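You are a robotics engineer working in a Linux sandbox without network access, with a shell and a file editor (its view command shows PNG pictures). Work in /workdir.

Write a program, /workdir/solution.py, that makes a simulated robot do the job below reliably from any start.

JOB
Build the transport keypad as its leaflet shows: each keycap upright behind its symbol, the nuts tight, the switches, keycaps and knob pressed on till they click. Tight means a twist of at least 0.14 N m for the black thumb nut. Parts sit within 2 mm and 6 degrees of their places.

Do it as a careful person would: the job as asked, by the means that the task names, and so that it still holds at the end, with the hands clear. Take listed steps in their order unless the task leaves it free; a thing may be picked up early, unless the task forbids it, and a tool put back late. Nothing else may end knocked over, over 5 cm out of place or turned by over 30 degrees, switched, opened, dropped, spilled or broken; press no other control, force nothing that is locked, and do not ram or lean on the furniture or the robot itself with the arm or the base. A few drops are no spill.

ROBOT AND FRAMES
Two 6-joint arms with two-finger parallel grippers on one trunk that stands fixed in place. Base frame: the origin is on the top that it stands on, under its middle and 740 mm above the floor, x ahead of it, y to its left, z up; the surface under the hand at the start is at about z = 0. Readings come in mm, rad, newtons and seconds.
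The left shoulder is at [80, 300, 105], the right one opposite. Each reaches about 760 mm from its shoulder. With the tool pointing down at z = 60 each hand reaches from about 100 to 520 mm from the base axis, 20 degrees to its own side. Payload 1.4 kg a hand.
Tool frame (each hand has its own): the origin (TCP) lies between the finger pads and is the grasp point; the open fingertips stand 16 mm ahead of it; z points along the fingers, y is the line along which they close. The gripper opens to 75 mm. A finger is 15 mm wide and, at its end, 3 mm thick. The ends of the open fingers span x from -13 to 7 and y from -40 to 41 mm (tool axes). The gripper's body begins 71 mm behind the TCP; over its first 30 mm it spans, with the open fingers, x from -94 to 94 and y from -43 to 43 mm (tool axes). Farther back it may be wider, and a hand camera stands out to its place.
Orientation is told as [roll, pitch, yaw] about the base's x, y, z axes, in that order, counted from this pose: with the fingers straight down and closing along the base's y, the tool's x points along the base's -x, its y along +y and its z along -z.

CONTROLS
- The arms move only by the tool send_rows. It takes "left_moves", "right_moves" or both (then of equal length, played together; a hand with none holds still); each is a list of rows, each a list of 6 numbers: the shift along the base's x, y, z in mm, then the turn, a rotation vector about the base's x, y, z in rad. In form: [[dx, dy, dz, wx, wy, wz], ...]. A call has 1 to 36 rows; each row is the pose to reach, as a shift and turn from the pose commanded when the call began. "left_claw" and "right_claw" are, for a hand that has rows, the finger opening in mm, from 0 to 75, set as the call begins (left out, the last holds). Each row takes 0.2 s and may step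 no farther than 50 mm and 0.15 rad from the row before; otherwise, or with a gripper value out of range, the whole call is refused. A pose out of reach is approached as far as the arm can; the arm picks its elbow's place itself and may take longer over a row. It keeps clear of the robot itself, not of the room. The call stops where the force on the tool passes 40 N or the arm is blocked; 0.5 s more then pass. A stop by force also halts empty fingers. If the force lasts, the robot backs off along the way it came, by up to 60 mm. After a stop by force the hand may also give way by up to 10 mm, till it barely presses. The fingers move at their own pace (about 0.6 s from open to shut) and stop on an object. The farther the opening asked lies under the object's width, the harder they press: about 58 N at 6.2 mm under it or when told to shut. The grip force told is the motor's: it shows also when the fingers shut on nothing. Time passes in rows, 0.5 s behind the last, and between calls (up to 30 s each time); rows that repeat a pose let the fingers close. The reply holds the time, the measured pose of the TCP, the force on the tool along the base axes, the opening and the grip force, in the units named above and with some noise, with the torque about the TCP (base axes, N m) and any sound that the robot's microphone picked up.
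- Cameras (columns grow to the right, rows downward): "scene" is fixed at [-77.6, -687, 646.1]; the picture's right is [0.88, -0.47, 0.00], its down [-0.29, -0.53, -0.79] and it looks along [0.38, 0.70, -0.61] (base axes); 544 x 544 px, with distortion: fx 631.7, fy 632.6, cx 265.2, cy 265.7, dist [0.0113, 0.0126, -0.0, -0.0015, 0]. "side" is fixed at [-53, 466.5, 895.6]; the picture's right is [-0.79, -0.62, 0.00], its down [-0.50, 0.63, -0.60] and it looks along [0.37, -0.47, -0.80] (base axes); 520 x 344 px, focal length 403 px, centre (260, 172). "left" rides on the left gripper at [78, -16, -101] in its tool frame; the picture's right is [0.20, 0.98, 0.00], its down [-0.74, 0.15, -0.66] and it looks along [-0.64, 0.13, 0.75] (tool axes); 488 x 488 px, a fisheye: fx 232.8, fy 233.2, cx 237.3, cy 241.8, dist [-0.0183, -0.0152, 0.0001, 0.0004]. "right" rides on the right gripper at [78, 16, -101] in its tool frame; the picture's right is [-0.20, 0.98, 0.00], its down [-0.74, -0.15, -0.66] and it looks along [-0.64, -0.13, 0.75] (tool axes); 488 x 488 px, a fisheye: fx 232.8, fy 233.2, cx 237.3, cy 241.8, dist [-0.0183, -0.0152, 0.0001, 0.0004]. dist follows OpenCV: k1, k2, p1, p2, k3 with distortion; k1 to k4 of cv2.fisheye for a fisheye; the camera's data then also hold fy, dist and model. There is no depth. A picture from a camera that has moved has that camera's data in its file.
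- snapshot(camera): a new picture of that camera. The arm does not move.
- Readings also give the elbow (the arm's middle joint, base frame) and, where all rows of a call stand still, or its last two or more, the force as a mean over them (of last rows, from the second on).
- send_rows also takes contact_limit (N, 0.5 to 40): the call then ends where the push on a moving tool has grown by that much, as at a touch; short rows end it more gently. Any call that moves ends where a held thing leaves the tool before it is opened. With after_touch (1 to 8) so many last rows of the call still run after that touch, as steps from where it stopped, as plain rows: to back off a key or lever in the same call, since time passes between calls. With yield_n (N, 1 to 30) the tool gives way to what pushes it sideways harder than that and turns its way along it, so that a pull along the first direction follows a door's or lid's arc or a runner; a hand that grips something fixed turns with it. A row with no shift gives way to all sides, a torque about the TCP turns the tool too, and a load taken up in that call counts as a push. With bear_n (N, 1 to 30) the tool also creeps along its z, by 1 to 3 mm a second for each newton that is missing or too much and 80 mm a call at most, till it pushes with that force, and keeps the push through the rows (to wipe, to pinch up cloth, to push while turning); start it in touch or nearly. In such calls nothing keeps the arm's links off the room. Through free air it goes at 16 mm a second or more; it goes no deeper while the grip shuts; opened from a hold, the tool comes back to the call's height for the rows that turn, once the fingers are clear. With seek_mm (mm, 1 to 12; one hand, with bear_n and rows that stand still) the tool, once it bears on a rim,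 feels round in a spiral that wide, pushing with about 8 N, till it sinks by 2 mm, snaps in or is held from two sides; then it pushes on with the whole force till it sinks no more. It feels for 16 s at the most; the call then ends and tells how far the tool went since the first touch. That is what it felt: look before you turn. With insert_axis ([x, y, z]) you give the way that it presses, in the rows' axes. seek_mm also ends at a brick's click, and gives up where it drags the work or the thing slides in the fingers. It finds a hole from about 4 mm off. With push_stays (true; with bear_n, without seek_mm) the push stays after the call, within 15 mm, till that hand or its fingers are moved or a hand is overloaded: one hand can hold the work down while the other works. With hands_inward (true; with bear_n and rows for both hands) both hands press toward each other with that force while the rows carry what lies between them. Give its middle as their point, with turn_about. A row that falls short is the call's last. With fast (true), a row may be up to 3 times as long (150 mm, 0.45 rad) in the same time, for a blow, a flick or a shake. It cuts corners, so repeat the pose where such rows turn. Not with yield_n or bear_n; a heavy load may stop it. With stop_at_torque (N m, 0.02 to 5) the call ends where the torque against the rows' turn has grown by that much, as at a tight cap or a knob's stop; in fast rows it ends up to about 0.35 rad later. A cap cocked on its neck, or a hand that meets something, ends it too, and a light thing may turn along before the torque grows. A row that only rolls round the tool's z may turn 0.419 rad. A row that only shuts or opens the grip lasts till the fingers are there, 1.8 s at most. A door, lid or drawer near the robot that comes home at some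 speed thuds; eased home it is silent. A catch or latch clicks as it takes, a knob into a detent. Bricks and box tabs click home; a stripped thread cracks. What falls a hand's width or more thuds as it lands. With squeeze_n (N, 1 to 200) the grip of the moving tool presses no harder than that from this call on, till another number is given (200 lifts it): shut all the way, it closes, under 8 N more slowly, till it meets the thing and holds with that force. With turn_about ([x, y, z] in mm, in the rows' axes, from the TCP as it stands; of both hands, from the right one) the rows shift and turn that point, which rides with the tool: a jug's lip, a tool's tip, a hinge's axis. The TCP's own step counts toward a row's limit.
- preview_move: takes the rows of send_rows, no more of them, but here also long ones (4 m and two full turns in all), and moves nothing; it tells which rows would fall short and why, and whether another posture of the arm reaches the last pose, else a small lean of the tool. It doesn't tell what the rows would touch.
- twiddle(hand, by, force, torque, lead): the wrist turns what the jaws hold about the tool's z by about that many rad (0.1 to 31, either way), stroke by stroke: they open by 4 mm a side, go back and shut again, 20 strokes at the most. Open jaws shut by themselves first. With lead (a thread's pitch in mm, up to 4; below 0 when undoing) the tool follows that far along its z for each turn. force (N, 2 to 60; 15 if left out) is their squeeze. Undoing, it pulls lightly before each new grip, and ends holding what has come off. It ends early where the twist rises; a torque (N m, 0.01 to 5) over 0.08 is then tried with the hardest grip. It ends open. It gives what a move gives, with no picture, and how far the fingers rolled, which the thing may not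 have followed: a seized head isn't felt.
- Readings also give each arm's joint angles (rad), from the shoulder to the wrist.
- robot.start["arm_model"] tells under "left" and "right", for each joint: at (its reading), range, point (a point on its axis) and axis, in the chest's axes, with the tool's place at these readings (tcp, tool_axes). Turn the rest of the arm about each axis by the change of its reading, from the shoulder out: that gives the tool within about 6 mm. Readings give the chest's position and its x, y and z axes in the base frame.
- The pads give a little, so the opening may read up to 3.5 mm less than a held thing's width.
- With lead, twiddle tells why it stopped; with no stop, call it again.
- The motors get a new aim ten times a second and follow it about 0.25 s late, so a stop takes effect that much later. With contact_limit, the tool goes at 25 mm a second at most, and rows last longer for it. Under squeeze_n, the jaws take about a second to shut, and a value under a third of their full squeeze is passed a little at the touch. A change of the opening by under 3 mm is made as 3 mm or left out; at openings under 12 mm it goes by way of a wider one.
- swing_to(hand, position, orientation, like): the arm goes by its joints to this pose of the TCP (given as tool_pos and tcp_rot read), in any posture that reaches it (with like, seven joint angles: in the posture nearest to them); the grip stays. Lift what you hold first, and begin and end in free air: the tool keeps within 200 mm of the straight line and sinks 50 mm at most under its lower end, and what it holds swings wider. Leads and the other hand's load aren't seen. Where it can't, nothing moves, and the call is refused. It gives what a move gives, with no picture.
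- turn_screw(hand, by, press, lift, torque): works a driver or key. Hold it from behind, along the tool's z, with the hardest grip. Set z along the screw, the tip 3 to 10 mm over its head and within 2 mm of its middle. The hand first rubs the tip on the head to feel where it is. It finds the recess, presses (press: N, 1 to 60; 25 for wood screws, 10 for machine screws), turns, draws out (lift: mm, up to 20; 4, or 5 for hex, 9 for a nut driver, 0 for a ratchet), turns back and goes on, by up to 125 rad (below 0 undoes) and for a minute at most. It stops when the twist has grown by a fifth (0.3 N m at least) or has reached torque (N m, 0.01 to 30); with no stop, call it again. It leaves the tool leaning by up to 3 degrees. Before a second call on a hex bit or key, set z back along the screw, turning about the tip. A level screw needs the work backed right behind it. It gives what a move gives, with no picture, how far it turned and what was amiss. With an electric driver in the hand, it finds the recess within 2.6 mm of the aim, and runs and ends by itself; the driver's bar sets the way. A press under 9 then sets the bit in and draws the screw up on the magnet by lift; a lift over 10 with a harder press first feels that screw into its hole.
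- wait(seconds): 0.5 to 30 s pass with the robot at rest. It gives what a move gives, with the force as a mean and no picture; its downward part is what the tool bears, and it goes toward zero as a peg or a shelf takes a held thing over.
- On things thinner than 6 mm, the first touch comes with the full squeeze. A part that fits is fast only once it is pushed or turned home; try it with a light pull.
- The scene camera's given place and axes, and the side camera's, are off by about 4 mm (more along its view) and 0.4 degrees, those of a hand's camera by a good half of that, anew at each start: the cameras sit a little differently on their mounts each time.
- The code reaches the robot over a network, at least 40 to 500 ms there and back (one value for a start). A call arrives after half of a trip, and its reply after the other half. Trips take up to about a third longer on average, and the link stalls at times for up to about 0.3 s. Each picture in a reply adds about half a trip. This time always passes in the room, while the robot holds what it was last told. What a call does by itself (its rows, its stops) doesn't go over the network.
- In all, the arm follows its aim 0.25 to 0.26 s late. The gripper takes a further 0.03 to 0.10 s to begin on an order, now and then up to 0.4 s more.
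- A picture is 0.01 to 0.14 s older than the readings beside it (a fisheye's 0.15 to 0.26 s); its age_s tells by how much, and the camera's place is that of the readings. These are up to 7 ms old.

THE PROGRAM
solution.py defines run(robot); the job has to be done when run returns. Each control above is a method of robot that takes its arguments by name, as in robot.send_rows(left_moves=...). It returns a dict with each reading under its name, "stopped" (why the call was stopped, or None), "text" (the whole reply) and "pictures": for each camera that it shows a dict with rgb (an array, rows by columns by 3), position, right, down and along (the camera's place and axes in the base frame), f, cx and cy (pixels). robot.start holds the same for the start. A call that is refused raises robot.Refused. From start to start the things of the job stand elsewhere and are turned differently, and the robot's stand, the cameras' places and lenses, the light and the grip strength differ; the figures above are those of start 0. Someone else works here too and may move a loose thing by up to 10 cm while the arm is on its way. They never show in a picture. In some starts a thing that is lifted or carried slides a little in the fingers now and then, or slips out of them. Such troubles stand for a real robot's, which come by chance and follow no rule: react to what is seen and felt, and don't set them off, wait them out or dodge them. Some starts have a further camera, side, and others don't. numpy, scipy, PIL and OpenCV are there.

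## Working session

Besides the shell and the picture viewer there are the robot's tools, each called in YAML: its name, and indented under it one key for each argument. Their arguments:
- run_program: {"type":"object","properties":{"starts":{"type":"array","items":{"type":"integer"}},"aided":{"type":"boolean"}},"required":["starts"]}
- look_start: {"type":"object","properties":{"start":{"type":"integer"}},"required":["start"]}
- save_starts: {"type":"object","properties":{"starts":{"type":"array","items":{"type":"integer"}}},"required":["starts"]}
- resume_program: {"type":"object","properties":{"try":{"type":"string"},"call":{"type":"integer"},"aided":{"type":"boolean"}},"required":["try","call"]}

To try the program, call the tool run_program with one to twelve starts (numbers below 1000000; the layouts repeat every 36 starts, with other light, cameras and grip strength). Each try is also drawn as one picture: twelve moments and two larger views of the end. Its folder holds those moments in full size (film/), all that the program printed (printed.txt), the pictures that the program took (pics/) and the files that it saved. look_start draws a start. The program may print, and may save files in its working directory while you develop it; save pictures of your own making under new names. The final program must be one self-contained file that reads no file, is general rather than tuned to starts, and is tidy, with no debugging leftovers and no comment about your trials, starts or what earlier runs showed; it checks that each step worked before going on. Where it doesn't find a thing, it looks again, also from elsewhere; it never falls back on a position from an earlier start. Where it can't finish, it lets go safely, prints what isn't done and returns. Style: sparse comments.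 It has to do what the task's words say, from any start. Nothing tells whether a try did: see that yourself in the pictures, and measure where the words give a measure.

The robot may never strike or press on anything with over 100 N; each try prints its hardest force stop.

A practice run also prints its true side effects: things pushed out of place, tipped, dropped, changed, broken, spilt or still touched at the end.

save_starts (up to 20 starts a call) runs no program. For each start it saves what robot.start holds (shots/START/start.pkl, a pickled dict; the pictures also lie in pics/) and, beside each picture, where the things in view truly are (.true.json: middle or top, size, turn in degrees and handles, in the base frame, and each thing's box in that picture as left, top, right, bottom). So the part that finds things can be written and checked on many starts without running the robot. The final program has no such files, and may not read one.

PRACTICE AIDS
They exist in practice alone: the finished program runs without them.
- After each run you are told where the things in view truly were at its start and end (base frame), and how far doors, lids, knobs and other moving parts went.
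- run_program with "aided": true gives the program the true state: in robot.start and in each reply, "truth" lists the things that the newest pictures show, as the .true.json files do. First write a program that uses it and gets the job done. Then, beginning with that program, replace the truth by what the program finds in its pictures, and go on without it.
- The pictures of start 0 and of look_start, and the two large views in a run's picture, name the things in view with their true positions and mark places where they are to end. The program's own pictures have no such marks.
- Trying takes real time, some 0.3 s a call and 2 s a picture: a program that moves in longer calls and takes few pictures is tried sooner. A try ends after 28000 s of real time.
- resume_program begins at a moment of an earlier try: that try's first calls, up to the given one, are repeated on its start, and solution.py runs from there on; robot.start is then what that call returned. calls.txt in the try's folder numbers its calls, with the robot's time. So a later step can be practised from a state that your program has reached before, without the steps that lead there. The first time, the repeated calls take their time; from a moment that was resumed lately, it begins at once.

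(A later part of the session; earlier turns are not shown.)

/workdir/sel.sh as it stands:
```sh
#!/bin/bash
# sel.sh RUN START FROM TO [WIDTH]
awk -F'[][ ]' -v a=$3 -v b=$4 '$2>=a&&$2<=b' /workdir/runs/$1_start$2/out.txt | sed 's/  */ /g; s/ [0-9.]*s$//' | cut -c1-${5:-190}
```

View /workdir/runs/034_start502/film.png

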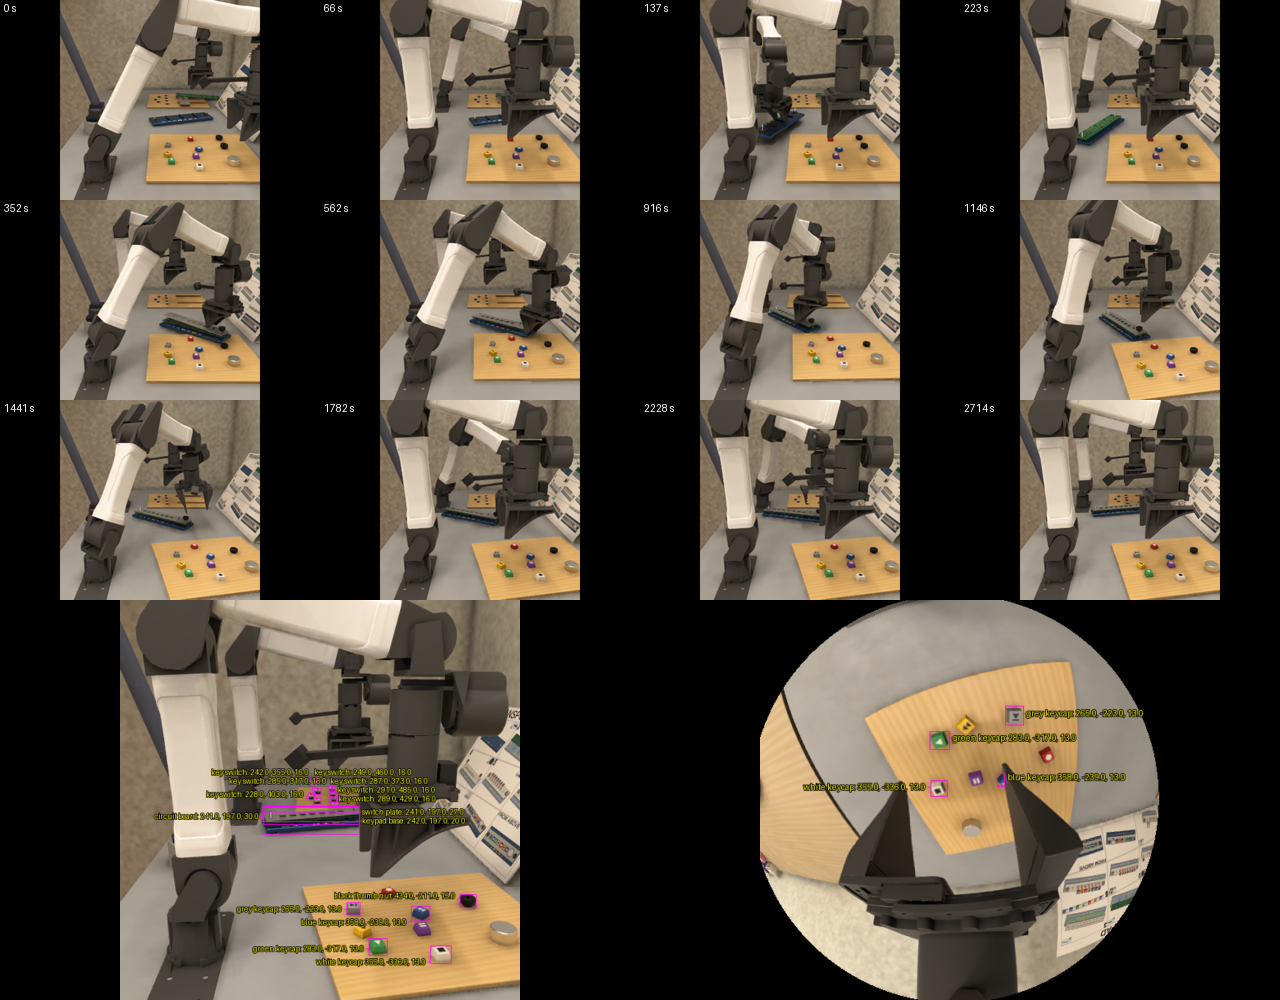

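```bash
cd /workdir && ./sel.sh 034 502 122 215 210
```

```text
[122 t260] l 4 {'claw': 63.6} [160.7 -15.4 39.2] y-119.7 t0.6 F [ 0. -1.1 -0.4] Tz -0.03 w 63.60 0.10
[123 t261] l 5 [160.9 -14.7 58.6] y-119.5 t0.5 F [-0.1 0.6 -1.5] Tz -0.02 w 63.60 0.10
[124 t261] fit plate 0.90 484 s4 [ 0.01 0.36 0.95 0.33 -0.02 0.08] sd [0.73 0.72 0.51]
[124 t261] fit base 0.86 333 s2 [ 0.18 -0.58 -0.3 -0.04 0.01 -0.1 ] sd [0.4 0.39 0.3 ]
[124 t261] fit plate 0.90 485 s1 [-0.03 0.09 0.28 0.17 -0.01 0.03] sd [0.2 0.17 0.22]
[124 t261] # seated plate True [-0.08 0.58 0.2 0.1 0. 0.07]
[124 t261] == fit_on nut cpu63
[124 t261] == pick right nut ((6), (0)) cpu63
[124 t261] # route 5.64 5.64 30 (0, 500)
[125 t267] l 20 [280.2 299.2 131.2] y-0.0 t0.6 F [ 1.7 -0.1 0.8] Tz 0.06 w 63.60 0.00
[125 t267] # route 9.00 9.00 30 (0, 500)
[126 t271] r 16 {'claw': 34.7} [ 418.8 -125.2 52.2] y90.4 t0.1 F [-2.7 -1.5 -1. ] Tz 0.00 w 35.00 0.00
[127 t271] fit tray 0.89 173 s0 [-0.16 -0.87 -0.12 -0.08 0.12 0.05] sd [0.78 1.07 0.94]
[127 t271] # unlike nut [0.1]
[127 t271] fit nut 0.91 40 s1 [-0.32 -0.82 2.08 -0.47 -0.05 -0.08] sd [0.45 0.42 0.46]
[128 t273] r 5 [ 419.4 -123. 39.6] y91.4 t0.1 F [1.2 0.8 0.9] Tz 0.02 w 35.00 0.10
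[129 t273] fit tray 0.88 168 s3 [ 0.52 -0.16 0.15 -0.01 -0.17 -0.08] sd [0.69 0.49 0.54]
[129 t273] fit nut 0.85 41 s1 [-0.01 -1.1 2. -0.06 0.26 -0.48] sd [0.34 0.33 0.39]
[130 t275] r 1 [ 420.1 -122.4 29.5] y91.3 t0.0 F [-0.8 -0.9 0.2] Tz 0.00 w 35.00 0.10
[131 t276] r 1 [ 419.9 -122.2 29.7] y91.3 t0.0 F [-0. -0.2 0.4] Tz -0.01 w 35.00 0.00
[132 t279] r 6 {'n': 20, 'claw': 0.0} [ 419.9 -122.1 27.8] y91.2 t0.2 F [-0.5 -0.4 0. ] Tz 0.02 w 21.10 16.30
[132 t279] # grip nut 0.40 [-0.15 0.19 1.72 0.12 0.12 -0.26]
[132 t279] # route 2.98 2.98 54 (0, 500)
[133 t284] r 20 [ 103.1 -113.2 68.8] y45.6 t0.5 F [0.4 0.6 0.5] Tz 0.05 w 21.10 16.80
[134 t284] fit plate 0.95 86 s2 [0.54 0.51 1.1 0.07 0.06 0.19] sd [1.07 1.02 0.91]
[134 t284] fit base 0.95 192 s1 [ 0.36 0.04 -0.42 -0.11 0. 0.02] sd [0.46 0.36 0.62]
[134 t284] fit nut 0.68 21 s1 [ 0.09 -0.12 0.69 -0.28 0.55 0.05] sd [0.21 0.47 0.49]
[135 t286] r 1 [ 102. -116.1 62.3] y45.5 t0.5 F [-0.5 2.2 1.5] Tz -0.04 w 21.10 16.60
[136 t287] r 1 [ 101.8 -116.1 58.8] y45.3 t0.1 F [-0.2 -0.4 1.1] Tz 0.01 w 21.10 16.70
[137 t288] r 1 [ 102.2 -115.4 57.1] y45.4 t0.1 F [0.2 0.6 1.4] Tz 0.01 w 21.10 16.70
[138 t289] r 1 [ 102.1 -115.7 55.2] y45.3 t0.2 F [0.1 0.3 0.3] Tz 0.03 w 21.10 16.20
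[139 t290] r 1 [ 102.4 -115.4 53.6] y45.4 t0.2 F [-1.1 0.4 0.2] Tz -0.01 w 21.10 17.00
[140 t291] r 1 [ 102.6 -115.4 51.8] y45.3 t0.3 F [ 1.2 -2.1 4.4] Tz 0.06 w 21.00 16.90
[141 t292] r 1 [ 102.4 -115.4 50.3] y45.2 t0.4 F [0.6 0.5 8.3] Tz 0.01 w 21.00 16.40
[142 t293] r 1 [ 102.2 -115.6 47. ] y45.3 t0.1 F [ 1.3 -0.2 9.3] Tz 0.01 w 20.70 18.10
[142 t293] # lowered nut -0.22 [ 0. -0.12] [0. 0.] False
[143 t294] r 3 [ 101.6 -116.4 47.9] y45.2 t0.4 F [ 1.1 -0.4 -4.2] Tz -0.01 w 20.70 18.10
[144 t296] r 1 [ 102.4 -114.6 58.9] y45.3 t0.7 F [ 0. -0.9 -4.4] Tz 0.04 w 20.70 17.70
[145 t296] r 1 [ 103.4 -114.5 61.5] y45.2 t0.5 F [ 0.9 1.1 -5. ] Tz -0.02 w 20.70 18.20
[146 t298] r 1 [ 103.9 -114.2 63. ] y45.1 t0.2 F [ 1.1 1.4 -4. ] Tz -0.03 w 20.70 18.30
[147 t298] r 1 [ 104. -114. 64.] y45.1 t0.6 F [ 0.8 2.5 -4.1] Tz -0.02 w 20.70 17.90
[148 t300] r 1 [ 103.7 -114. 63.8] y45.5 t0.5 F [ 0.7 1.6 -1.9] Tz 0.07 w 20.70 18.30
[149 t300] r 1 [ 103.7 -114.2 62.7] y45.3 t0.6 F [ 1.7 -0.1 -3.1] Tz 0.02 w 20.70 17.70
[150 t302] r 1 [ 103.4 -115.4 59.7] y45.4 t0.2 F [-0.7 -1.8 -3.9] Tz 0.00 w 20.70 17.80
[151 t302] r 1 [ 103. -115.1 57.8] y45.4 t0.2 F [ 1.3 0.8 -3. ] Tz 0.00 w 20.70 17.80
[152 t304] r 1 [ 102.7 -115.4 54.7] y45.3 t0.1 F [ 1.2 2.2 -2.7] Tz -0.04 w 20.70 17.30
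[153 t305] r 1 [ 102.7 -116.4 52.8] y45.4 t0.2 F [ 0.1 -0.3 -3.2] Tz -0.01 w 20.70 18.20
[154 t306] r 1 [ 102.5 -116.5 48.2] y45.3 t0.4 F [ 0.1 -0.7 -3.5] Tz -0.05 w 20.70 18.10
[155 t307] r 1 [ 102.5 -115.9 47.9] y45.2 t0.2 F [-0.5 0.2 2.1] Tz 0.03 w 20.70 18.00
[156 t308] r 1 [ 102.2 -115.5 47.6] y45.3 t0.2 F [ 0.3 -1.2 7.4] Tz -0.03 w 20.70 17.90
[156 t308] # lowered nut 0.45 [-0.09 -0.23] [-0.9 0. ] False
[157 t309] r 3 [ 102. -116.4 52.1] y45.4 t0.6 F [-0.4 -1. -5.1] Tz 0.03 w 20.70 17.70
[158 t310] r 1 [ 102.3 -115. 59.4] y45.4 t0.3 F [ 0.2 -1.3 -4.6] Tz 0.00 w 20.70 17.80
[159 t311] r 1 [ 102.5 -114.3 61.8] y45.5 t0.2 F [ 0.3 1.3 -5. ] Tz 0.01 w 20.70 17.60
[160 t312] r 1 [ 102.1 -113.9 64.1] y45.1 t0.6 F [ 1.6 2.6 -4.3] Tz -0.02 w 20.70 17.90
[161 t313] r 1 [ 103.1 -114.6 63.3] y45.2 t0.9 F [ 0.7 5. -3.4] Tz -0.02 w 20.70 18.40
[162 t314] r 1 [ 103. -114.9 63. ] y45.1 t0.8 F [ 1.5 1.6 -3.2] Tz 0.08 w 20.70 18.20
[163 t315] r 1 [ 102. -116.1 61.8] y45.1 t0.5 F [ 0.8 2.2 -3.2] Tz 0.02 w 20.70 17.80
[164 t316] r 1 [ 102. -116.8 59.5] y45.5 t0.2 F [ 0.4 1.5 -3. ] Tz -0.01 w 20.70 18.10
[165 t317] r 1 [ 101.7 -117.1 57.1] y45.3 t0.1 F [ 0.4 0.8 -3.4] Tz -0.03 w 20.70 17.80
[166 t318] r 1 [ 101.6 -117.3 54.3] y45.4 t0.5 F [-0.5 0.6 -4.4] Tz 0.02 w 20.70 17.80
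[167 t319] r 1 [ 100.4 -117.2 51.5] y45.2 t0.8 F [ 2. 0.5 -3.3] Tz 0.02 w 20.70 18.40
[168 t320] r 1 [ 100.7 -116.9 48.6] y45.7 t0.7 F [0.3 2.2 0.3] Tz -0.03 w 20.70 17.70
[169 t321] r 1 [ 100.8 -116.6 48.3] y45.6 t0.2 F [0.2 1.7 3.1] Tz -0.01 w 20.70 17.90
[170 t322] r 1 [ 100.5 -116.6 47.8] y45.4 t0.6 F [ 0.2 -1.1 6.8] Tz -0.03 w 20.70 17.70
[170 t322] # lowered nut 0.61 [ 1.88 -0.59] [0.9 0. ] False
[171 t323] r 3 [ 100. -117.8 50.8] y45.4 t0.5 F [ 0.5 1.8 -6.6] Tz 0.06 w 20.70 18.00
[171 t323] !! the nut does not go on; trying again
[172 t324] r 1 [ 101. -115.7 63. ] y45.0 t1.0 F [-0.5 -1.5 -6.3] Tz -0.05 w 20.70 17.80
[172 t324] == set_down right [ 420.13 -122.27 8. -0. 0. 0.96] cpu65
[172 t324] # route 5.71 5.71 54 (0, 500)
[173 t329] r 18 [ 412.7 -119.2 56.2] y91.0 t0.7 F [1.7 2.9 5.2] Tz 0.02 w 20.70 18.50
[174 t329] fit tray 0.80 153 s1 [ 0.54 -0.44 -0.37 -0.11 -0.17 -0.07] sd [0.86 0.8 0.79]
[174 t329] fit nut 0.35 11 s30 [-1.6 -6.65 11.32 -0.55 0.46 0.04] sd [0.17 0.33 0.41]
[174 t329] fit nut 0.81 24 s10 [-0.03 0.49 4.16 -2.08 0.42 0.01] sd [0.17 0.91 1.27]
[175 t331] r 1 [ 413.3 -119.7 52.5] y91.1 t1.9 F [-1.6 6. 16.2] Tz -0.01 w 20.90 19.40
[176 t332] r 1 [ 414.1 -120.5 49.4] y91.0 t2.4 F [-6.1 6.1 23.5] Tz 0.01 w 20.90 18.80
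[177 t333] r 1 [ 415.1 -121.8 50.8] y91.6 t2.4 F [-9.8 3.9 9.5] Tz 0.05 w 20.90 19.50
[178 t334] r 1 [ 416.9 -122.6 50.4] y91.3 t2.5 F [-10.5 2.7 11.3] Tz 0.05 w 20.90 19.30
[179 t335] r 1 [ 417.1 -122.5 50.3] y90.9 t2.4 F [-8.3 2.9 14.3] Tz 0.08 w 20.90 19.60
[180 t336] r 4 [ 424.5 -129.2 53.7] y90.3 t2.9 F [-5.5 -0.1 -1.7] Tz 0.03 w 21.00 19.90
[181 t338] r 4 {'claw': 35.0} [ 430.3 -134.2 54.1] y90.1 t0.9 F [-2.7 0.1 0.3] Tz -0.01 w 35.10 0.70
[182 t340] r 6 [ 451.4 -149.1 77.8] y89.2 t2.4 F [-3.7 -1.8 -1.2] Tz -0.02 w 35.00 0.10
[183 t340] fit tray 0.74 137 s1 [ 0.3 -0.28 0.51 -0.03 0.04 0.02] sd [0.7 0.65 0.67]
[183 t340] fit nut 0.31 5 s10 [ 3.09 11. 1.01 -0.18 0.01 0.1 ] sd [3.83 3.73 0.43]
[183 t340] fit nut 0.22 4 s5 [ 1.89 9.44 0.58 -0.1 0. 0.2 ] sd [4.32 4.23 0.43]
[183 t340] fit nut 0.65 11 s4 [ 0.89 17.67 0.78 0. -0.02 0. ] sd [8.87 8.83 0.43]
[183 t340] !! the nut did not stay; trying again
[184 t342] r 3 [ 461.7 -157.5 92.4] y88.6 t3.9 F [-2.9 -0.7 -0.6] Tz -0.03 w 35.00 0.00
[184 t342] == fit_on nut cpu65
[184 t342] == find nut cpu65
[184 t342] # route 9.00 9.00 30 (0, 500)
[185 t346] r 12 {'claw': 75.0} [ 438.8 -128.1 86.2] y26.1 t8.8 F [2.6 1.6 0.8] Tz 0.04 w 75.00 0.10
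[186 t346] # unlike nut [0.07]
[186 t346] fit nut 0.94 40 s1 [-0.09 0.81 1.95 -0.02 0.26 0.02] sd [0.82 0.84 1.06]
[186 t346] # unlike red [0.12]
[186 t346] fit red 0.98 70 s1 [ 0.66 -0.18 3.17 0.19 0.15 -0.07] sd [0.53 0.53 0.94]
[186 t346] # unlike knob [0.1]
[186 t346] fit knob 0.92 38 s0 [ 0.61 -1.2 -1.93 0.19 0.05 -0.1 ] sd [0.49 0.35 0.69]
[186 t346] # spot [ 449. -120. 8.] -0.03 (array([21., 21., 12.]), array([32, 30, 28])) -0.44
[186 t346] fit nut 0.26 10 s0 [-3.69 -2.03 -1.79 -0.05 0.06 -2.84] sd [10.17 10.15 0.58]
[186 t346] fit nut 0.26 10 s0 [-3.7 -2.04 -1.78 -0.05 0.06 -3.1 ] sd [10.36 10.34 0.58]
[186 t346] fit nut 0.26 10 s0 [-3.88 -1.94 -1.41 -0.03 0.03 -8.83] sd [12.94 12.92 0.58]
[186 t346] # spot [ 369. -108. 8.] -0.24 None 134.39
[186 t346] # spot [ 409. -150. 8.] -0.26 None 133.31
[186 t346] # spot [339. -72. 0.] -0.32 None 2.77
[186 t346] # spot [325. -60. 0.] -0.31 None -5.21
[186 t346] # spot [353. -30. 0.] -0.30 None 46.56
[186 t346] # spot [333. -10. 0.] -0.18 (array([18., 18., 10.]), array([130, 124, 122])) -44.18
[186 t346] # spot [371. -50. 0.] -0.25 None 50.08
[186 t346] # spot [389. -70. 0.] -0.22 (array([12., 21., 21.]), array([32, 30, 28])) -54.81
[186 t346] fit nut 0.47 16 s0 [ 1.02 -2.67 4.93 -0.03 -0.58 -0.97] sd [10.12 10.17 0.62]
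[186 t346] == tip_over nut cpu68
[186 t346] == move_to nut [ 380. -100. 8. 0. 0. 120.] cpu68
[186 t346] == pick right nut ((0), (0)) cpu68
[186 t346] # route 9.00 9.00 30 (0, 500)
[187 t352] r 16 {'claw': 34.7} [401.8 -81.8 53.4] y-56.6 t1.2 F [ 0.4 -1.2 1.5] Tz 0.04 w 36.00 0.00
[188 t352] fit tray 0.68 171 s9 [-0.59 0.31 -1.74 -0.02 0.19 0.06] sd [0.75 0.67 0.75]
[188 t352] fit nut 0.11 6 s14 [-5.21 4.13 11.95 -1.93 -1.06 -3.63] sd [0.57 0.9 0.6 ]
[188 t352] fit nut 0.13 6 s8 [-5.71 4.23 3.2 -0.57 -0.72 2.67] sd [2.08 2.19 0.6 ]
[188 t352] fit nut 0.28 13 s6 [ -6.73 -17.85 -1.13 0.15 -0.97 4.61] sd [8.02 8.05 0.6 ]
[188 t352] !! the nut is not where it was; trying again
[189 t354] r 3 [401.8 -82.3 65. ] y-56.6 t0.9 F [-0.7 -0.2 0. ] Tz -0.04 w 36.10 0.10
[189 t354] == fit_on nut cpu68
[189 t354] == find nut cpu68
[189 t354] == salvage nut [387.65 -68.57 8. ] cpu68
[189 t354] # route 9.00 9.00 30 (0, 500)
[190 t360] r 24 {'claw': 38.8} [382.6 -80.4 50.6] y88.6 t2.6 F [-0.6 -0.8 3.5] Tz -0.02 w 39.10 0.00
[191 t360] fit tray 0.68 138 s7 [-0.27 1.73 -1.18 0.37 0.03 0.06] sd [0.83 0.7 0.81]
[192 t363] r 5 [383.2 -80.4 49.8] y89.0 t2.7 F [-1.3 -1.4 10.6] Tz -0.05 w 38.90 0.20
[193 t364] r 2 [383.6 -79.9 48.3] y89.0 t2.8 F [-2.1 -2.1 20.7] Tz -0.03 w 38.60 0.00
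[194 t365] r 2 [383.4 -79. 46.1] y89.2 t2.8 F [-5.3 -5.2 28.4] Tz -0.09 w 38.60 0.00
[195 t367] r 5 [387.5 -70.5 49.8] y89.9 t1.8 F [-4.2 -4.9 5.9] Tz -0.05 w 39.10 0.10
[196 t371] r 6 {'n': 20, 'claw': 0.0} [391.2 -63.8 49.6] y90.4 t0.9 F [-1.1 -1.8 7.2] Tz 0.01 w 0.00 1.10
[196 t371] # snatch nut 0.00 [ -4.77 -3.55 -27.1 0.86 0.26 -0.4 ]
[197 t373] r 3 {'claw': 38.8} [401.7 -58.8 50.6] y91.0 t3.6 F [ 1.6 -1.5 7.3] Tz -0.03 w 38.90 0.20
[198 t374] r 5 [413.5 -37. 55.3] y92.2 t6.2 F [-0.5 -0.7 -1.1] Tz -0.01 w 39.10 0.00
[198 t374] # route 9.00 9.00 30 (0, 500)
[199 t378] r 12 {'claw': 75.0} [430.4 -99.2 79.6] y28.5 t13.6 F [1.6 0.8 0.5] Tz 0.01 w 75.00 0.00
[200 t378] # unlike nut [0.07]
[200 t378] fit nut 0.91 40 s0 [-0.37 0.24 1.34 0.17 0.3 -0.02] sd [0.77 0.63 0.76]
[200 t378] # spot [ 455. -125. 8.] -0.04 (array([21., 21., 12.]), array([32, 30, 28])) 6.00
[200 t378] fit nut 0.28 11 s0 [-0.05 1.25 -0.28 -0. 0.01 0.37] sd [10.18 10.14 0.63]
[200 t378] fit nut 0.28 11 s0 [ 0.26 1.06 -0.48 0.02 0.04 1.05] sd [10.37 10.33 0.63]
[200 t378] fit nut 0.30 12 s0 [ 0.34 1.21 -0.57 0.02 0.01 5.36] sd [12.95 12.91 0.63]
[200 t378] # spot [ 371. -109. 8.] -0.25 None 136.56
[200 t378] # spot [ 413. -151. 8.] -0.25 None 134.48
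[200 t378] # spot [335. -73. 0.] -0.23 None -0.24
[200 t378] # spot [483. -93. 8.] -0.13 (array([31., 31., 16.]), array([nan, nan, nan])) 0.03
[200 t378] # spot [371. -53. 0.] -0.18 (array([18., 18., 10.]), array([130, 124, 122])) -45.58
[200 t378] # spot [353. -35. 0.] -0.18 (array([18., 18., 10.]), array([130, 124, 122])) -45.48
[200 t378] # spot [335. -17. 0.] -0.25 None -11.46
[200 t378] # spot [317. 1. 0.] -0.18 (array([18., 18., 10.]), array([130, 124, 122])) 135.51
[200 t378] # spot [457. -89. 8.] -0.38 None 64.67
[200 t378] # spot [415. -99. 8.] -0.08 (array([31., 31., 16.]), array([nan, nan, nan])) -0.36
[200 t378] # route 9.00 9.00 30 (0, 500)
[201 t384] r 10 {'claw': 75.0} [ 416.8 -100.2 84. ] y78.0 t12.4 F [2.5 1.1 0.2] Tz 0.01 w 75.00 0.10
[202 t384] # unlike nut [0.08]
[202 t384] fit nut 0.86 36 s2 [-0.72 -0.76 2.37 0.06 0.21 -0.05] sd [0.68 0.59 0.69]
[202 t384] # unlike red [0.05]
[202 t384] fit red 0.98 69 s1 [ 0.42 -1.02 2.73 1.03 0.37 -0.16] sd [0.37 0.44 0.67]
[202 t384] # spot [ 446. -111. 8.] -0.01 (array([21., 21., 12.]), array([32, 30, 28])) -1.83
[202 t384] fit nut 0.42 17 s0 [-0.76 -0.55 1.23 0.1 0.01 -0.99] sd [10.16 10.15 0.55]
[202 t384] fit nut 0.42 17 s0 [-0.79 -0.56 1.27 0.1 0. -1.19] sd [10.35 10.34 0.55]
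[202 t384] fit nut 0.41 17 s0 [-0.64 -0.45 1.05 0.11 0.03 -3.23] sd [12.93 12.92 0.55]
[202 t384] # spot [ 370. -109. 8.] -0.42 None 135.25
[202 t384] # spot [ 410. -149. 8.] -0.27 None 133.89
[202 t384] # spot [290. -27. 0.] -0.40 None -65.32
[202 t384] # spot [336. -73. 0.] -0.34 None -1.45
[202 t384] # spot [366. -49. 0.] -0.27 None -1.33
[202 t384] # spot [348. -31. 0.] -0.21 None 156.15
[202 t384] # spot [332. -13. 0.] -0.16 (array([18., 18., 10.]), array([130, 124, 122])) 128.46
[202 t384] # spot [484. -95. 8.] -0.15 (array([31., 31., 16.]), array([nan, nan, nan])) 0.80
[202 t384] # spot [236. -77. 8.] -0.24 None 0.31
[202 t384] # spot [ 484. -239. 8.] -0.14 (array([31., 31., 16.]), array([nan, nan, nan])) 0.28
[202 t384] # route 9.00 9.00 30 (0, 500)
[203 t392] r 20 {'claw': 75.0} [ 425.9 -139.9 85.7] y-42.0 t11.5 F [1.2 0.4 0.4] Tz -0.04 w 75.00 0.10
[204 t392] fit tray 0.63 123 s2 [-0.47 0.96 -0.04 0.16 0.04 0.09] sd [0.69 0.67 0.65]
[204 t392] # unlike nut [0.07]
[204 t392] fit nut 0.93 33 s1 [-0.66 0.77 1.88 0.69 0.06 -0.02] sd [0.38 0.3 0.38]
[204 t392] # unlike blue [0.14 0.25 0.22 0.24]
[204 t392] fit blue 0.96 62 s1 [-0.25 0.52 1.16 -0.32 -0.04 -0.18] sd [0.29 0.25 0.35]
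[204 t392] # unlike red [0.15]
[204 t392] fit red 0.98 67 s2 [ 0.59 0.18 1.89 0.06 0.55 -0.08] sd [0.24 0.26 0.39]
[204 t392] # unlike purple [0.13 0.13]
[204 t392] fit purple 0.97 50 s0 [ 1.32 -0.24 1.57 -0.01 0.62 0.18] sd [0.23 0.21 0.31]
[204 t392] # spot [ 443. -138. 8.] -0.08 (array([21., 21., 12.]), array([32, 30, 28])) 2.74
[204 t392] fit nut 0.21 8 s0 [-6.26 -0.08 0.62 0.01 -0.01 0.27] sd [10.17 10.14 0.38]
[204 t392] fit nut 0.21 8 s0 [-6.27 -0.08 0.63 0.01 -0. 0.3 ] sd [10.37 10.33 0.38]
[204 t392] fit nut 0.22 9 s0 [-6.13 -0.08 0.55 0.01 0.02 -0.63] sd [12.94 12.91 0.38]
[204 t392] # spot [ 411. -156. 8.] -0.19 (array([31., 31., 16.]), array([nan, nan, nan])) -11.77
[204 t392] # spot [ 369. -114. 8.] -0.38 None -94.30
[204 t392] # spot [327. -68. 0.] -0.23 None 41.37
[204 t392] # spot [349. -44. 0.] -0.11 (array([18., 18., 10.]), array([130, 124, 122])) 133.34
[204 t392] # spot [353. -96. 8.] -0.28 None -4.83
[204 t392] # spot [367. -62. 0.] -0.06 (array([18., 18., 10.]), array([130, 124, 122])) -135.92
[204 t392] # spot [441. -88. 8.] -0.23 None 45.19
[204 t392] # spot [371. -26. 0.] -0.13 (array([31., 31., 16.]), array([nan, nan, nan])) -4.47
[204 t392] # spot [403. -56. 0.] -0.14 (array([31., 31., 16.]), array([nan, nan, nan])) 7.79
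[204 t392] # spot [485. -88. 8.] -0.14 (array([31., 31., 16.]), array([nan, nan, nan])) 1.44
[204 t392] # spot [ 497. -140. 8.] -0.03 (array([31., 31., 16.]), array([nan, nan, nan])) 0.10
[204 t392] # spot [ 411. -106. 8.] -0.07 (array([31., 31., 16.]), array([nan, nan, nan])) -2.03
[204 t392] # rummage [ 440.13 -122.27 18. ] 0.54 0.54
[204 t392] == salvage nut [ 440.36 -121.44 16.15] cpu79
[204 t392] # route 9.00 9.00 30 (0, 500)
[205 t402] r 19 {'claw': 38.8} [ 437.3 -123. 54.1] y74.3 t0.7 F [-0.4 -0. 0.3] Tz -0.04 w 39.10 0.40
[206 t402] fit tray 0.67 114 s7 [ 1.03 -0.61 0.23 -0.17 -0.21 -0.16] sd [0.64 0.59 0.68]
[207 t404] r 5 [ 436.6 -122. 51.2] y74.5 t0.4 F [1.9 1.4 7.5] Tz -0.01 w 39.10 0.40
[208 t406] r 2 [ 436.9 -122.5 49.7] y74.9 t0.3 F [-0.6 0.4 13.9] Tz -0.04 w 39.10 0.40
[209 t407] r 2 [ 437.1 -122.7 48.6] y74.9 t0.6 F [-0.7 -0.3 20.9] Tz -0.02 w 39.10 1.10
[210 t408] r 4 [ 437.5 -122.2 51.9] y75.2 t0.3 F [-4.9 -1.5 2. ] Tz -0.01 w 39.10 0.40
[211 t416] r 6 {'n': 20, 'claw': 0.0} [ 434.1 -116.5 52.1] y75.1 t0.8 F [-1.1 0.8 4.5] Tz -0.05 w 14.80 3.60
[211 t416] # snatch nut 14.80 [ -3.14 7.33 -22.98 -0.75 -0.34 -0.09]
[212 t418] r 5 [ 443.1 -110.2 67.4] y75.9 t1.0 F [-2.6 -0.6 -0.3] Tz 0.01 w 0.00 46.10
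[212 t418] !! the nut slipped out; trying again
[213 t418] r 1 [ 451.4 -103.9 75.2] y76.6 t1.4 F [ 0. 0. -0.8] Tz -0.01 w 0.00 46.40
[213 t418] == fit_on nut cpu80
[213 t418] == find nut cpu80
[213 t418] # route 9.00 9.00 30 (0, 500)
[214 t421] r 8 {'claw': 75.0} [454.4 -92.8 78.2] y45.2 t10.7 F [2.8 1.7 0.8] Tz -0.04 w 74.90 0.00
[215 t421] # unlike nut [0.07]
[215 t421] fit nut 0.90 39 s1 [ 0.38 0.48 1.19 -0.25 0.37 0.08] sd [0.68 0.59 0.7 ]
[215 t421] # spot [ 447. -123. 8.] -0.07 (array([21., 21., 12.]), array([32, 30, 28])) -7.72
[215 t421] fit nut 0.30 13 s1 [ 1.93 1.08 -3.61 -0.04 0.03 -6.05] sd [10.16 10.15 0.67]
[215 t421] fit nut 0.30 12 s2 [ 1.97 1.17 -3.59 -0.05 0.02 -7.15] sd [10.36 10.35 0.67]
[215 t421] fit nut 0.30 13 s1 [ 1.41 0.46 -2.54 -0.03 0.07 -16.1 ] sd [12.93 12.92 0.67]
[215 t421] # spot [ 415. -155. 8.] -0.19 (array([18., 18., 10.]), array([ 64, 92, 146])) 136.58
[215 t421] # spot [ 373. -117. 8.] -0.24 None 136.24
[215 t421] # spot [355. -99. 8.] -0.18 (array([18., 18., 10.]), array([ 64, 92, 146])) -42.38
[215 t421] # spot [335. -81. 8.] -0.26 None 46.48
[215 t421] # spot [485. -93. 8.] -0.24 None 0.43
[215 t421] # spot [365. -59. 0.] -0.16 (array([18., 18., 10.]), array([130, 124, 122])) -133.79
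[215 t421] # spot [383. -77. 8.] -0.16 (array([18., 18., 10.]), array([130, 124, 122])) 137.21
[215 t421] # spot [347. -41. 0.] -0.16 (array([18., 18., 10.]), array([130, 124, 122])) -41.81
[215 t421] # spot [327. -25. 0.] -0.18 (array([18., 18., 10.]), array([130, 124, 122])) 136.59
[215 t421] # spot [455. -91. 8.] -0.40 None 66.83
[215 t421] # spot [311. -7. 0.] -0.21 None 45.43
[215 t421] # spot [ 411. -101. 8.] -0.08 (array([31., 31., 16.]), array([nan, nan, nan])) 4.41
[215 t421] # spot [ 481. -267. 8.] -0.20 (array([31., 31., 16.]), array([nan, nan, nan])) -0.12
[215 t421] # route 9.00 9.00 30 (0, 500)
```

```bash
cd /workdir && cat ins.py; grep -h "lowered nut" runs/034_start*/out.txt runs/031_start*/out.txt | awk '{printf "%s ",$6}'; echo; grep -n "stop" runs/034_start516/out.txt | cut -c1-260 | head
```

```text
import re,glob,sys,numpy as np,collections
np.set_printoptions(precision=2,suppress=True,linewidth=200)
R=collections.defaultdict(list)
for f in [f for r in sys.argv[1:] for f in glob.glob(f'runs/{r}_*/out.txt')]:
    for m in re.finditer(r'# in (\w+) (\d+) \[(.*?)\]',open(f).read()):
        k=m[1] if m[1] in('board','plate','nut','switch','knob') else 'cap'
        R[k].append([int(m[2]),*map(float,m[3].split())])
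for k,r in R.items():
    r=np.array(r);print(k.ljust(7),np.bincount(r[:,0].astype(int)),r[:,1:].mean(0),r[:,1:].std(0))
4.39 13.05 13.03 12.83 5.52 4.74 4.35 -0.22 0.45 0.61 4.42 12.23 11.96 12.15 4.54 4.55 4.68 4.92 3.92 5.15 5.08 4.42 4.37 3.90 4.38 3.65 5.21 4.89 5.03 4.63 7.78 4.93 -1.33 6.13 4.17 5.24 4.29 4.64 4.13 11.97 11.75 12.03 4.21 4.79 4.71 4.78 4.25 4.65 4.73 5.16 12.45 5.21 11.75 12.16 5.03 4.78 5.63 5.45 4.21 4.76 4.79 5.50 4.98 
1520:[943 t1674] r 4 {'claw': 30.9} [144.   65.3  45. ] y-172.6 t1.8 F [-1.  -1.3 15.6] Tz -0.01 w 30.90 0.10 stopped in row 1 (right hand): the force on the tool passed its limit at 40 N (the readings are from after the stop); the commanded pose is now the me
```

```bash
cd /workdir && grep -H "lowered nut \(7.78\|-1.33\|6.13\)" runs/03[14]_start*/out.txt | cut -c1-120; f(){ n=$(grep "lowered nut $3" runs/$1_start$2/out.txt | head -1 | sed 's/\[\([0-9]*\).*/\1/'); ./sel.sh $1 $2 $((n-8)) $((n+$4)) 170; echo; }; for s in $(grep -l "lowered nut 7.78" runs/034*/out.txt | sed 's/.*start//; s#/.*##'); do f 034 $s 7.78 8; done; f 031 468 -1.33 22; ./sel.sh 034 516 928 948 200
```

```text
runs/031_start468/out.txt:[303 t568] # lowered nut -1.33 [-0.4  -0.43] [0. 0.] False
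runs/031_start468/out.txt:[314 t580] # lowered nut 6.13 [ 0.34 -0.01] [0.3 0. ] False
runs/034_start522/out.txt:[298 t556] # lowered nut 7.78 [0.16 0.29] [0. 0.] False
[290 t548] r 1 [151.6 89.6 64.1] y14.7 t0.2 F [1.1 3.5 1.6] Tz 0.02 w 20.80 17.00
[291 t549] r 1 [151.2 87.3 61.9] y14.6 t0.4 F [-1.8 -2.7 -0.6] Tz -0.02 w 20.80 17.70
[292 t550] r 1 [151. 87.4 62.6] y14.7 t0.4 F [ 0.7 0.4 -1.3] Tz 0.00 w 20.80 16.90
[293 t551] r 1 [151.3 87.8 63.6] y15.0 t0.1 F [ 1. 2.6 -0.2] Tz -0.03 w 20.80 17.70
[294 t552] r 1 [151.6 87.3 61. ] y14.6 t0.3 F [0.2 2. 1. ] Tz 0.00 w 20.80 16.60
[295 t553] r 1 [151.6 87.2 61.2] y14.7 t0.3 F [-3.1 -5.7 -2.2] Tz -0.03 w 20.80 16.80
[296 t554] r 1 [151.8 87.7 61.4] y14.6 t0.3 F [0.7 0.4 1.5] Tz -0.03 w 20.80 17.00
[297 t555] r 1 [151.8 87.7 61.2] y14.7 t0.2 F [ 0. -2.4 0.2] Tz -0.01 w 20.80 16.90
[298 t556] r 1 [151.5 87.4 57.1] y14.7 t0.3 F [-0.5 0.6 0.3] Tz 0.04 w 20.80 17.20
[298 t556] # lowered nut 7.78 [0.16 0.29] [0. 0.] False
[298 t556] # in nut 0 [ 0.15 -0.29 -7.78 -0.27 -0.02 0.03]
[299 t557] r 1 [151.8 88.2 59.8] y14.7 t0.2 F [1. 3.6 0.2] Tz -0.05 w 20.80 17.00
[300 t559] r 4 {'claw': 34.8} [151.5 88.3 59.4] y14.7 t0.3 F [0.4 1.2 0.1] Tz 0.05 w 34.60 0.10
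[301 t561] r 5 [152. 90. 83.4] y14.8 t0.4 F [-0.7 -3.1 -1. ] Tz 0.00 w 34.60 0.10
[302 t561] fit plate 0.91 130 s2 [-0.01 0.23 0.75 0.09 0.06 0.08] sd [0.63 0.68 0.59]
[302 t561] fit base 0.90 226 s10 [-0.46 -0.69 -0.03 -0.11 0.24 0.09] sd [0.34 0.2 0.45]
[302 t561] fit nut 0.79 34 s0 [ 0.21 -0.04 0.55 -0.29 0.48 0.02] sd [0.28 0.31 1.55]
[302 t561] # seated nut True [ 0.09 0.02 5.42 -0.02 0.03 -0. ]
[302 t561] == screw nut cpu72
[302 t561] # route 9.00 9.00 30 (0, 500)
[303 t566] r 20 [ 277.9 -296.8 130.7] y0.0 t0.3 F [1.7 0. 0.7] Tz 0.04 w 34.60 0.00
[303 t566] # route 9.00 9.00 30 (0, 500)
[304 t570] l 14 {'claw': 34.7} [151. 90.1 77.1] y49.6 t0.0 F [ 1.7 -1. 0.4] Tz 0.04 w 34.20 0.10
[305 t570] fit plate 0.89 337 s3 [ 1.38 0.87 0.05 -0.27 -0.13 0.06] sd [1.07 1.12 0.8 ]
[305 t570] fit base 0.86 254 s7 [-0.45 -0.66 0.41 0.03 0.11 0. ] sd [0.32 0.25 0.41]
[305 t570] fit nut 0.93 41 s1 [ 0.96 -0.57 1.26 0.18 0.26 0.03] sd [0.26 0.28 0.73]
[306 t572] l 1 [152.6 87.3 57.8] y49.1 t0.3 F [-0.3 0.1 1.2] Tz 0.03 w 34.20 0.10

[295 t560] r 1 [318.9 12.6 61.7] y120.3 t0.3 F [-3. -3.9 -1.5] Tz -0.01 w 21.10 16.50
[296 t561] r 1 [319.1 12.8 63. ] y120.2 t0.3 F [-3.7 -4.5 -1.1] Tz -0.01 w 21.10 16.20
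[297 t562] r 1 [318.4 13.2 59.5] y120.5 t0.4 F [-0.1 0.6 0.1] Tz 0.00 w 21.10 16.60
[298 t563] r 1 [318.1 12.7 56.5] y120.5 t0.4 F [ 1.9 1.3 -0.2] Tz 0.00 w 21.10 16.70
[299 t564] r 1 [318.4 13.2 53.3] y120.5 t0.3 F [0.7 0.7 0.6] Tz -0.01 w 21.10 16.60
[300 t565] r 1 [318.4 13. 53. ] y120.5 t0.2 F [0.9 3.1 5.2] Tz -0.02 w 21.10 16.40
[301 t566] r 1 [318.4 13. 52.8] y120.5 t0.2 F [1.6 4.3 5.5] Tz -0.04 w 21.10 16.40
[302 t567] r 1 [318.4 12.7 50.4] y120.5 t0.2 F [2. 4.5 6.6] Tz -0.02 w 21.10 16.30
[303 t568] r 1 [318.5 12.6 47.7] y120.5 t0.3 F [1.4 4.3 7.7] Tz -0.04 w 21.10 16.50
[303 t568] # lowered nut -1.33 [-0.4 -0.43] [0. 0.] False
[304 t569] r 3 [318.3 12.2 48.5] y120.7 t0.2 F [-3.4 -3.4 -4.3] Tz -0.05 w 21.10 16.20
[305 t570] r 1 [319.9 11.9 63.4] y120.7 t0.4 F [-1.2 -1.5 -2.2] Tz 0.03 w 21.10 16.70
[306 t571] r 1 [320. 12.4 64.4] y120.2 t0.3 F [-0.2 0.5 -0.2] Tz -0.03 w 21.10 16.80
[307 t572] r 1 [320. 12.4 64.5] y120.2 t0.3 F [-0.6 -0.7 -1.5] Tz 0.02 w 21.10 16.70
[308 t574] r 1 [319.5 12.5 64.4] y120.8 t0.1 F [-2.3 -2.3 -0.3] Tz 0.04 w 21.10 16.70
[309 t574] r 1 [319.1 11.9 63.3] y120.8 t0.2 F [0.9 1.5 0.1] Tz -0.02 w 21.10 16.70
[310 t576] r 1 [319.2 11.5 60.7] y120.4 t0.2 F [ 0.4 0.3 -0.6] Tz 0.02 w 21.10 16.20
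[311 t577] r 1 [320.1 11.8 59.2] y120.3 t0.3 F [0.8 0.1 0.1] Tz 0.01 w 21.10 16.50
[312 t578] r 1 [319.6 11.5 57. ] y120.2 t0.2 F [-1.1 -2.1 -0.6] Tz -0.04 w 21.10 15.90
[313 t579] r 1 [319.5 11.7 55.2] y120.4 t0.1 F [-2.9 -3.2 2. ] Tz -0.03 w 21.10 16.10
[314 t580] r 1 [319.3 12.2 55.2] y120.5 t0.3 F [1.7 1.7 5.5] Tz 0.00 w 21.10 16.00
[314 t580] # lowered nut 6.13 [ 0.34 -0.01] [0.3 0. ] False
[314 t580] # in nut 1 [ 0.36 0.01 -6.13 0.26 0.04 0.02]
[315 t581] r 1 [318.9 11.7 57.5] y120.5 t0.3 F [-1.1 0.4 0.1] Tz -0.02 w 21.10 17.00
[316 t583] r 4 {'claw': 35.1} [319.2 12.1 57.7] y120.5 t0.3 F [0.3 0.7 0. ] Tz -0.01 w 35.10 0.00
[317 t585] r 5 [319.5 13.1 79.4] y120.6 t0.3 F [-0.2 -1.6 -1.4] Tz 0.01 w 35.10 0.10
[318 t585] fit plate 0.94 334 s9 [-0.72 0.12 -0.42 -0.68 0.12 0.16] sd [0.65 0.77 0.75]
[318 t585] fit base 0.88 275 s10 [ 0.27 0.47 0.6 0.47 -0.14 -0.05] sd [0.26 0.23 0.37]
[318 t585] fit nut 0.06 2 s1 [ 0.02 -0.09 -1.44 0.34 0.08 -0.02] sd [0.27 0.3 1.54]
[318 t585] fit nut 0.06 2 s0 [ 0.03 -0.07 -1.68 0.27 0.12 -0.01] sd [0.27 0.3 1.84]
[318 t585] fit nut 0.10 4 s2 [ 0.07 0.15 -6.35 0.08 0.28 -0.01] sd [0.27 0.3 4.29]
[318 t585] # seated nut False [ 0. 0. 5. 0. 0. -0.]
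[318 t585] !! the nut is not on its seat; trying again
[319 t587] r 1 [320.2 14.3 97.2] y120.6 t0.5 F [-2.1 -3. -1.7] Tz -0.02 w 35.10 0.10
[319 t587] == fit_on nut cpu68
[319 t587] == find nut cpu68
[319 t587] # route 9.00 9.00 30 (0, 500)
[320 t591] r 13 {'claw': 75.0} [323.5 20.6 91.6] y50.6 t10.9 F [ 0. -0.1 -0.7] Tz 0.02 w 75.00 0.10
[321 t591] # spot [350. -28. 0.] 0.22 (array([21., 21., 12.]), array([32, 30, 28])) 0.03
[321 t591] fit nut 0.94 37 s0 [-0.81 -0.11 1.68 -0.09 0.19 0.41] sd [10.16 10.17 0.64]
[321 t591] == pick right nut ((21), (0)) cpu69
[321 t591] # route 8.07 8.07 30 (0, 500)
[322 t597] r 17 {'claw': 34.7} [354. -27. 46.9] y-44.7 t0.4 F [ 0.4 0.4 -0. ] Tz 0.01 w 33.50 0.10
[323 t597] fit plate 0.96 342 s5 [-0.63 -0.61 -1.61 -0.36 -0.19 -0.09] sd [0.72 0.76 0.8 ]
[323 t597] fit base 0.86 227 s5 [-0.28 0.53 -0.04 0.17 0.03 0.03] sd [0.44 0.24 0.37]
[323 t597] # spot [354. -28. 0.] 0.18 (array([21., 21., 12.]), array([32, 30, 28])) -1.05
[323 t597] # unlike nut [0.09]
[323 t597] fit nut 0.91 40 s1 [-1.36 0.72 1.73 0.14 -0.14 -0.83] sd [0.77 0.66 0.33]
[324 t600] r 5 [354. -27.5 31.8] y-45.2 t0.3 F [ 0.1 -0.1 -0. ] Tz 0.02 w 33.50 0.00
[325 t600] fit plate 0.95 330 s5 [ 0.34 -0.59 -0.08 -0.19 0. -0.06] sd [0.37 0.35 0.43]
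[325 t600] fit base 0.88 229 s3 [ 0.01 0.34 0.11 0.05 0.01 -0.01] sd [0.27 0.16 0.25]
[325 t600] fit nut 0.86 39 s0 [-0.53 0.65 1.48 0.29 0.11 0.09] sd [0.31 0.31 0.28]

[928 t1649] r 1 [262.8 -77.4 26.6] y89.5 t0.1 F [-0.3 -0.2 0.1] Tz 0.01 w 30.90 0.10
[929 t1652] r 6 {'n': 30, 'claw': 0.0} [262.6 -77.2 26.7] y89.7 t0.2 F [-0.1 0.1 0.2] Tz -0.01 w 16.90 26.00
[929 t1652] # grip grey 0.00 [-0.35 -0.25 0.33 -0.15 0.05 -0.13]
[929 t1652] # route 9.00 9.00 70 (0, 500)
[930 t1658] r 21 [148. 68.6 71. ] y-172.9 t0.7 F [0.2 0.4 0.8] Tz -0.02 w 16.90 25.80
[931 t1658] fit plate 0.93 139 s0 [ 0.37 -0.21 0.2 0. -0.13 -0.06] sd [0.71 0.8 0.6 ]
[931 t1658] fit base 0.90 242 s6 [-0.49 -0.09 -0.85 0.04 0.02 0.04] sd [0.43 0.16 0.29]
[931 t1658] fit plate 0.97 146 s0 [ 0.01 0.08 0.23 0.03 -0.04 -0.01] sd [0.15 0.13 0.24]
[931 t1658] fit grey 0.75 48 s0 [ 1.08 -0.19 1.8 -0.23 -0.35 0.06] sd [0.46 0.17 0.47]
[932 t1660] r 1 [146.5 67.4 59.9] y-172.5 t0.5 F [0.8 2.6 0.6] Tz -0.02 w 16.90 25.40
[933 t1661] r 1 [145.7 67.5 59.7] y-172.5 t0.6 F [-0.2 1.1 0.1] Tz -0.03 w 16.90 25.90
[934 t1662] r 1 [145.1 67.7 57.9] y-172.4 t0.5 F [ 0. -0.7 0.1] Tz -0.01 w 16.90 26.00
[935 t1663] r 1 [145.6 68.1 55.9] y-172.4 t0.5 F [0.1 0.4 0.1] Tz 0.00 w 16.90 25.60
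[936 t1664] r 1 [146. 67.9 54. ] y-172.5 t0.4 F [0.4 0.1 3.2] Tz -0.03 w 16.90 25.50
[937 t1666] r 1 [145.8 68. 53.9] y-172.4 t0.4 F [-0.5 1.1 4.2] Tz 0.00 w 16.90 25.70
[938 t1667] r 1 [145.9 68.1 53.5] y-172.5 t0.3 F [-1.4 1.2 8.7] Tz 0.02 w 16.90 25.80
[938 t1667] # lowered grey -0.97 [-0.03 0.52] [0. 0.] False
[939 t1669] r 6 [144.8 66.6 51.7] y-172.5 t0.5 F [ 0. -1.5 12.8] Tz 0.00 w 16.90 25.90
[940 t1670] r 4 [144.6 66. 50.6] y-172.6 t0.7 F [-0.2 1.3 15.1] Tz -0.03 w 16.90 25.60 right hand out of reach, approached as far as the arm can: row 2 (row 2: the arm would meet the robot's body; sho
[941 t1672] r 1 [144.6 66. 50.5] y-172.6 t0.7 F [-0.1 0.6 14.9] Tz 0.03 w 16.90 26.00
[941 t1672] # in grey 0 [-1.58 1.33 4. -0.21 -0.14 0.09]
[942 t1673] r 1 [144.6 66. 50.5] y-172.6 t0.7 F [ 0.2 0.7 15.1] Tz 0.03 w 16.90 25.20
[943 t1674] r 4 {'claw': 30.9} [144. 65.3 45. ] y-172.6 t1.8 F [-1. -1.3 15.6] Tz -0.01 w 30.90 0.10 stopped in row 1 (right hand): the force on the tool passed its limit at 40 N (the readings are fro
[944 t1676] r 5 [142.7 61.6 60.8] y-172.6 t2.9 F [-0.2 0.1 -1.1] Tz 0.03 w 30.90 0.00
[945 t1676] fit plate 0.88 119 s3 [ 0.59 -0.62 0.65 0.07 -0.11 -0.13] sd [0.56 0.61 0.47]
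[945 t1676] fit base 0.75 233 s3 [-0.14 -0.12 -0.58 0.03 0.05 0.04] sd [0.38 0.15 0.27]
[945 t1676] fit plate 0.95 124 s1 [0.01 0.09 0.23 0.03 0.03 0.01] sd [0.14 0.11 0.21]
[945 t1676] fit grey 0.66 64 s3 [ 1.35 -0.17 1.3 0.54 1.6 0.38] sd [0.25 0.24 1.02]
[945 t1676] # seated grey True [ 0.09 0.07 -0.72 0.02 0.07 0.17]
[945 t1676] == fit_on knob cpu107
[945 t1676] == pick right knob ((19), (0)) cpu107
[945 t1676] # route 0.77 0.77 54 (0, 500)
[946 t1686] r 36 {'claw': 44.7} [ 406. -174.3 68.8] y-67.5 t0.6 F [-2.4 -1. -1.7] Tz 0.00 w 44.90 0.10
[947 t1688] r 4 {'claw': 44.7} [ 411. -179.9 53.9] y-71.2 t0.7 F [0.4 0. 1.1] Tz 0.03 w 44.90 0.10
[948 t1688] fit tray 0.83 155 s1 [-0.16 -0.06 -0.69 -0.03 0.01 0.07] sd [0.69 0.62 0.6 ]
[948 t1688] # unlike knob [0.12]
[948 t1688] fit knob 0.67 45 s1 [-0.14 1.01 1.92 0.03 0.43 -0.01] sd [0.39 0.36 0.35]
```

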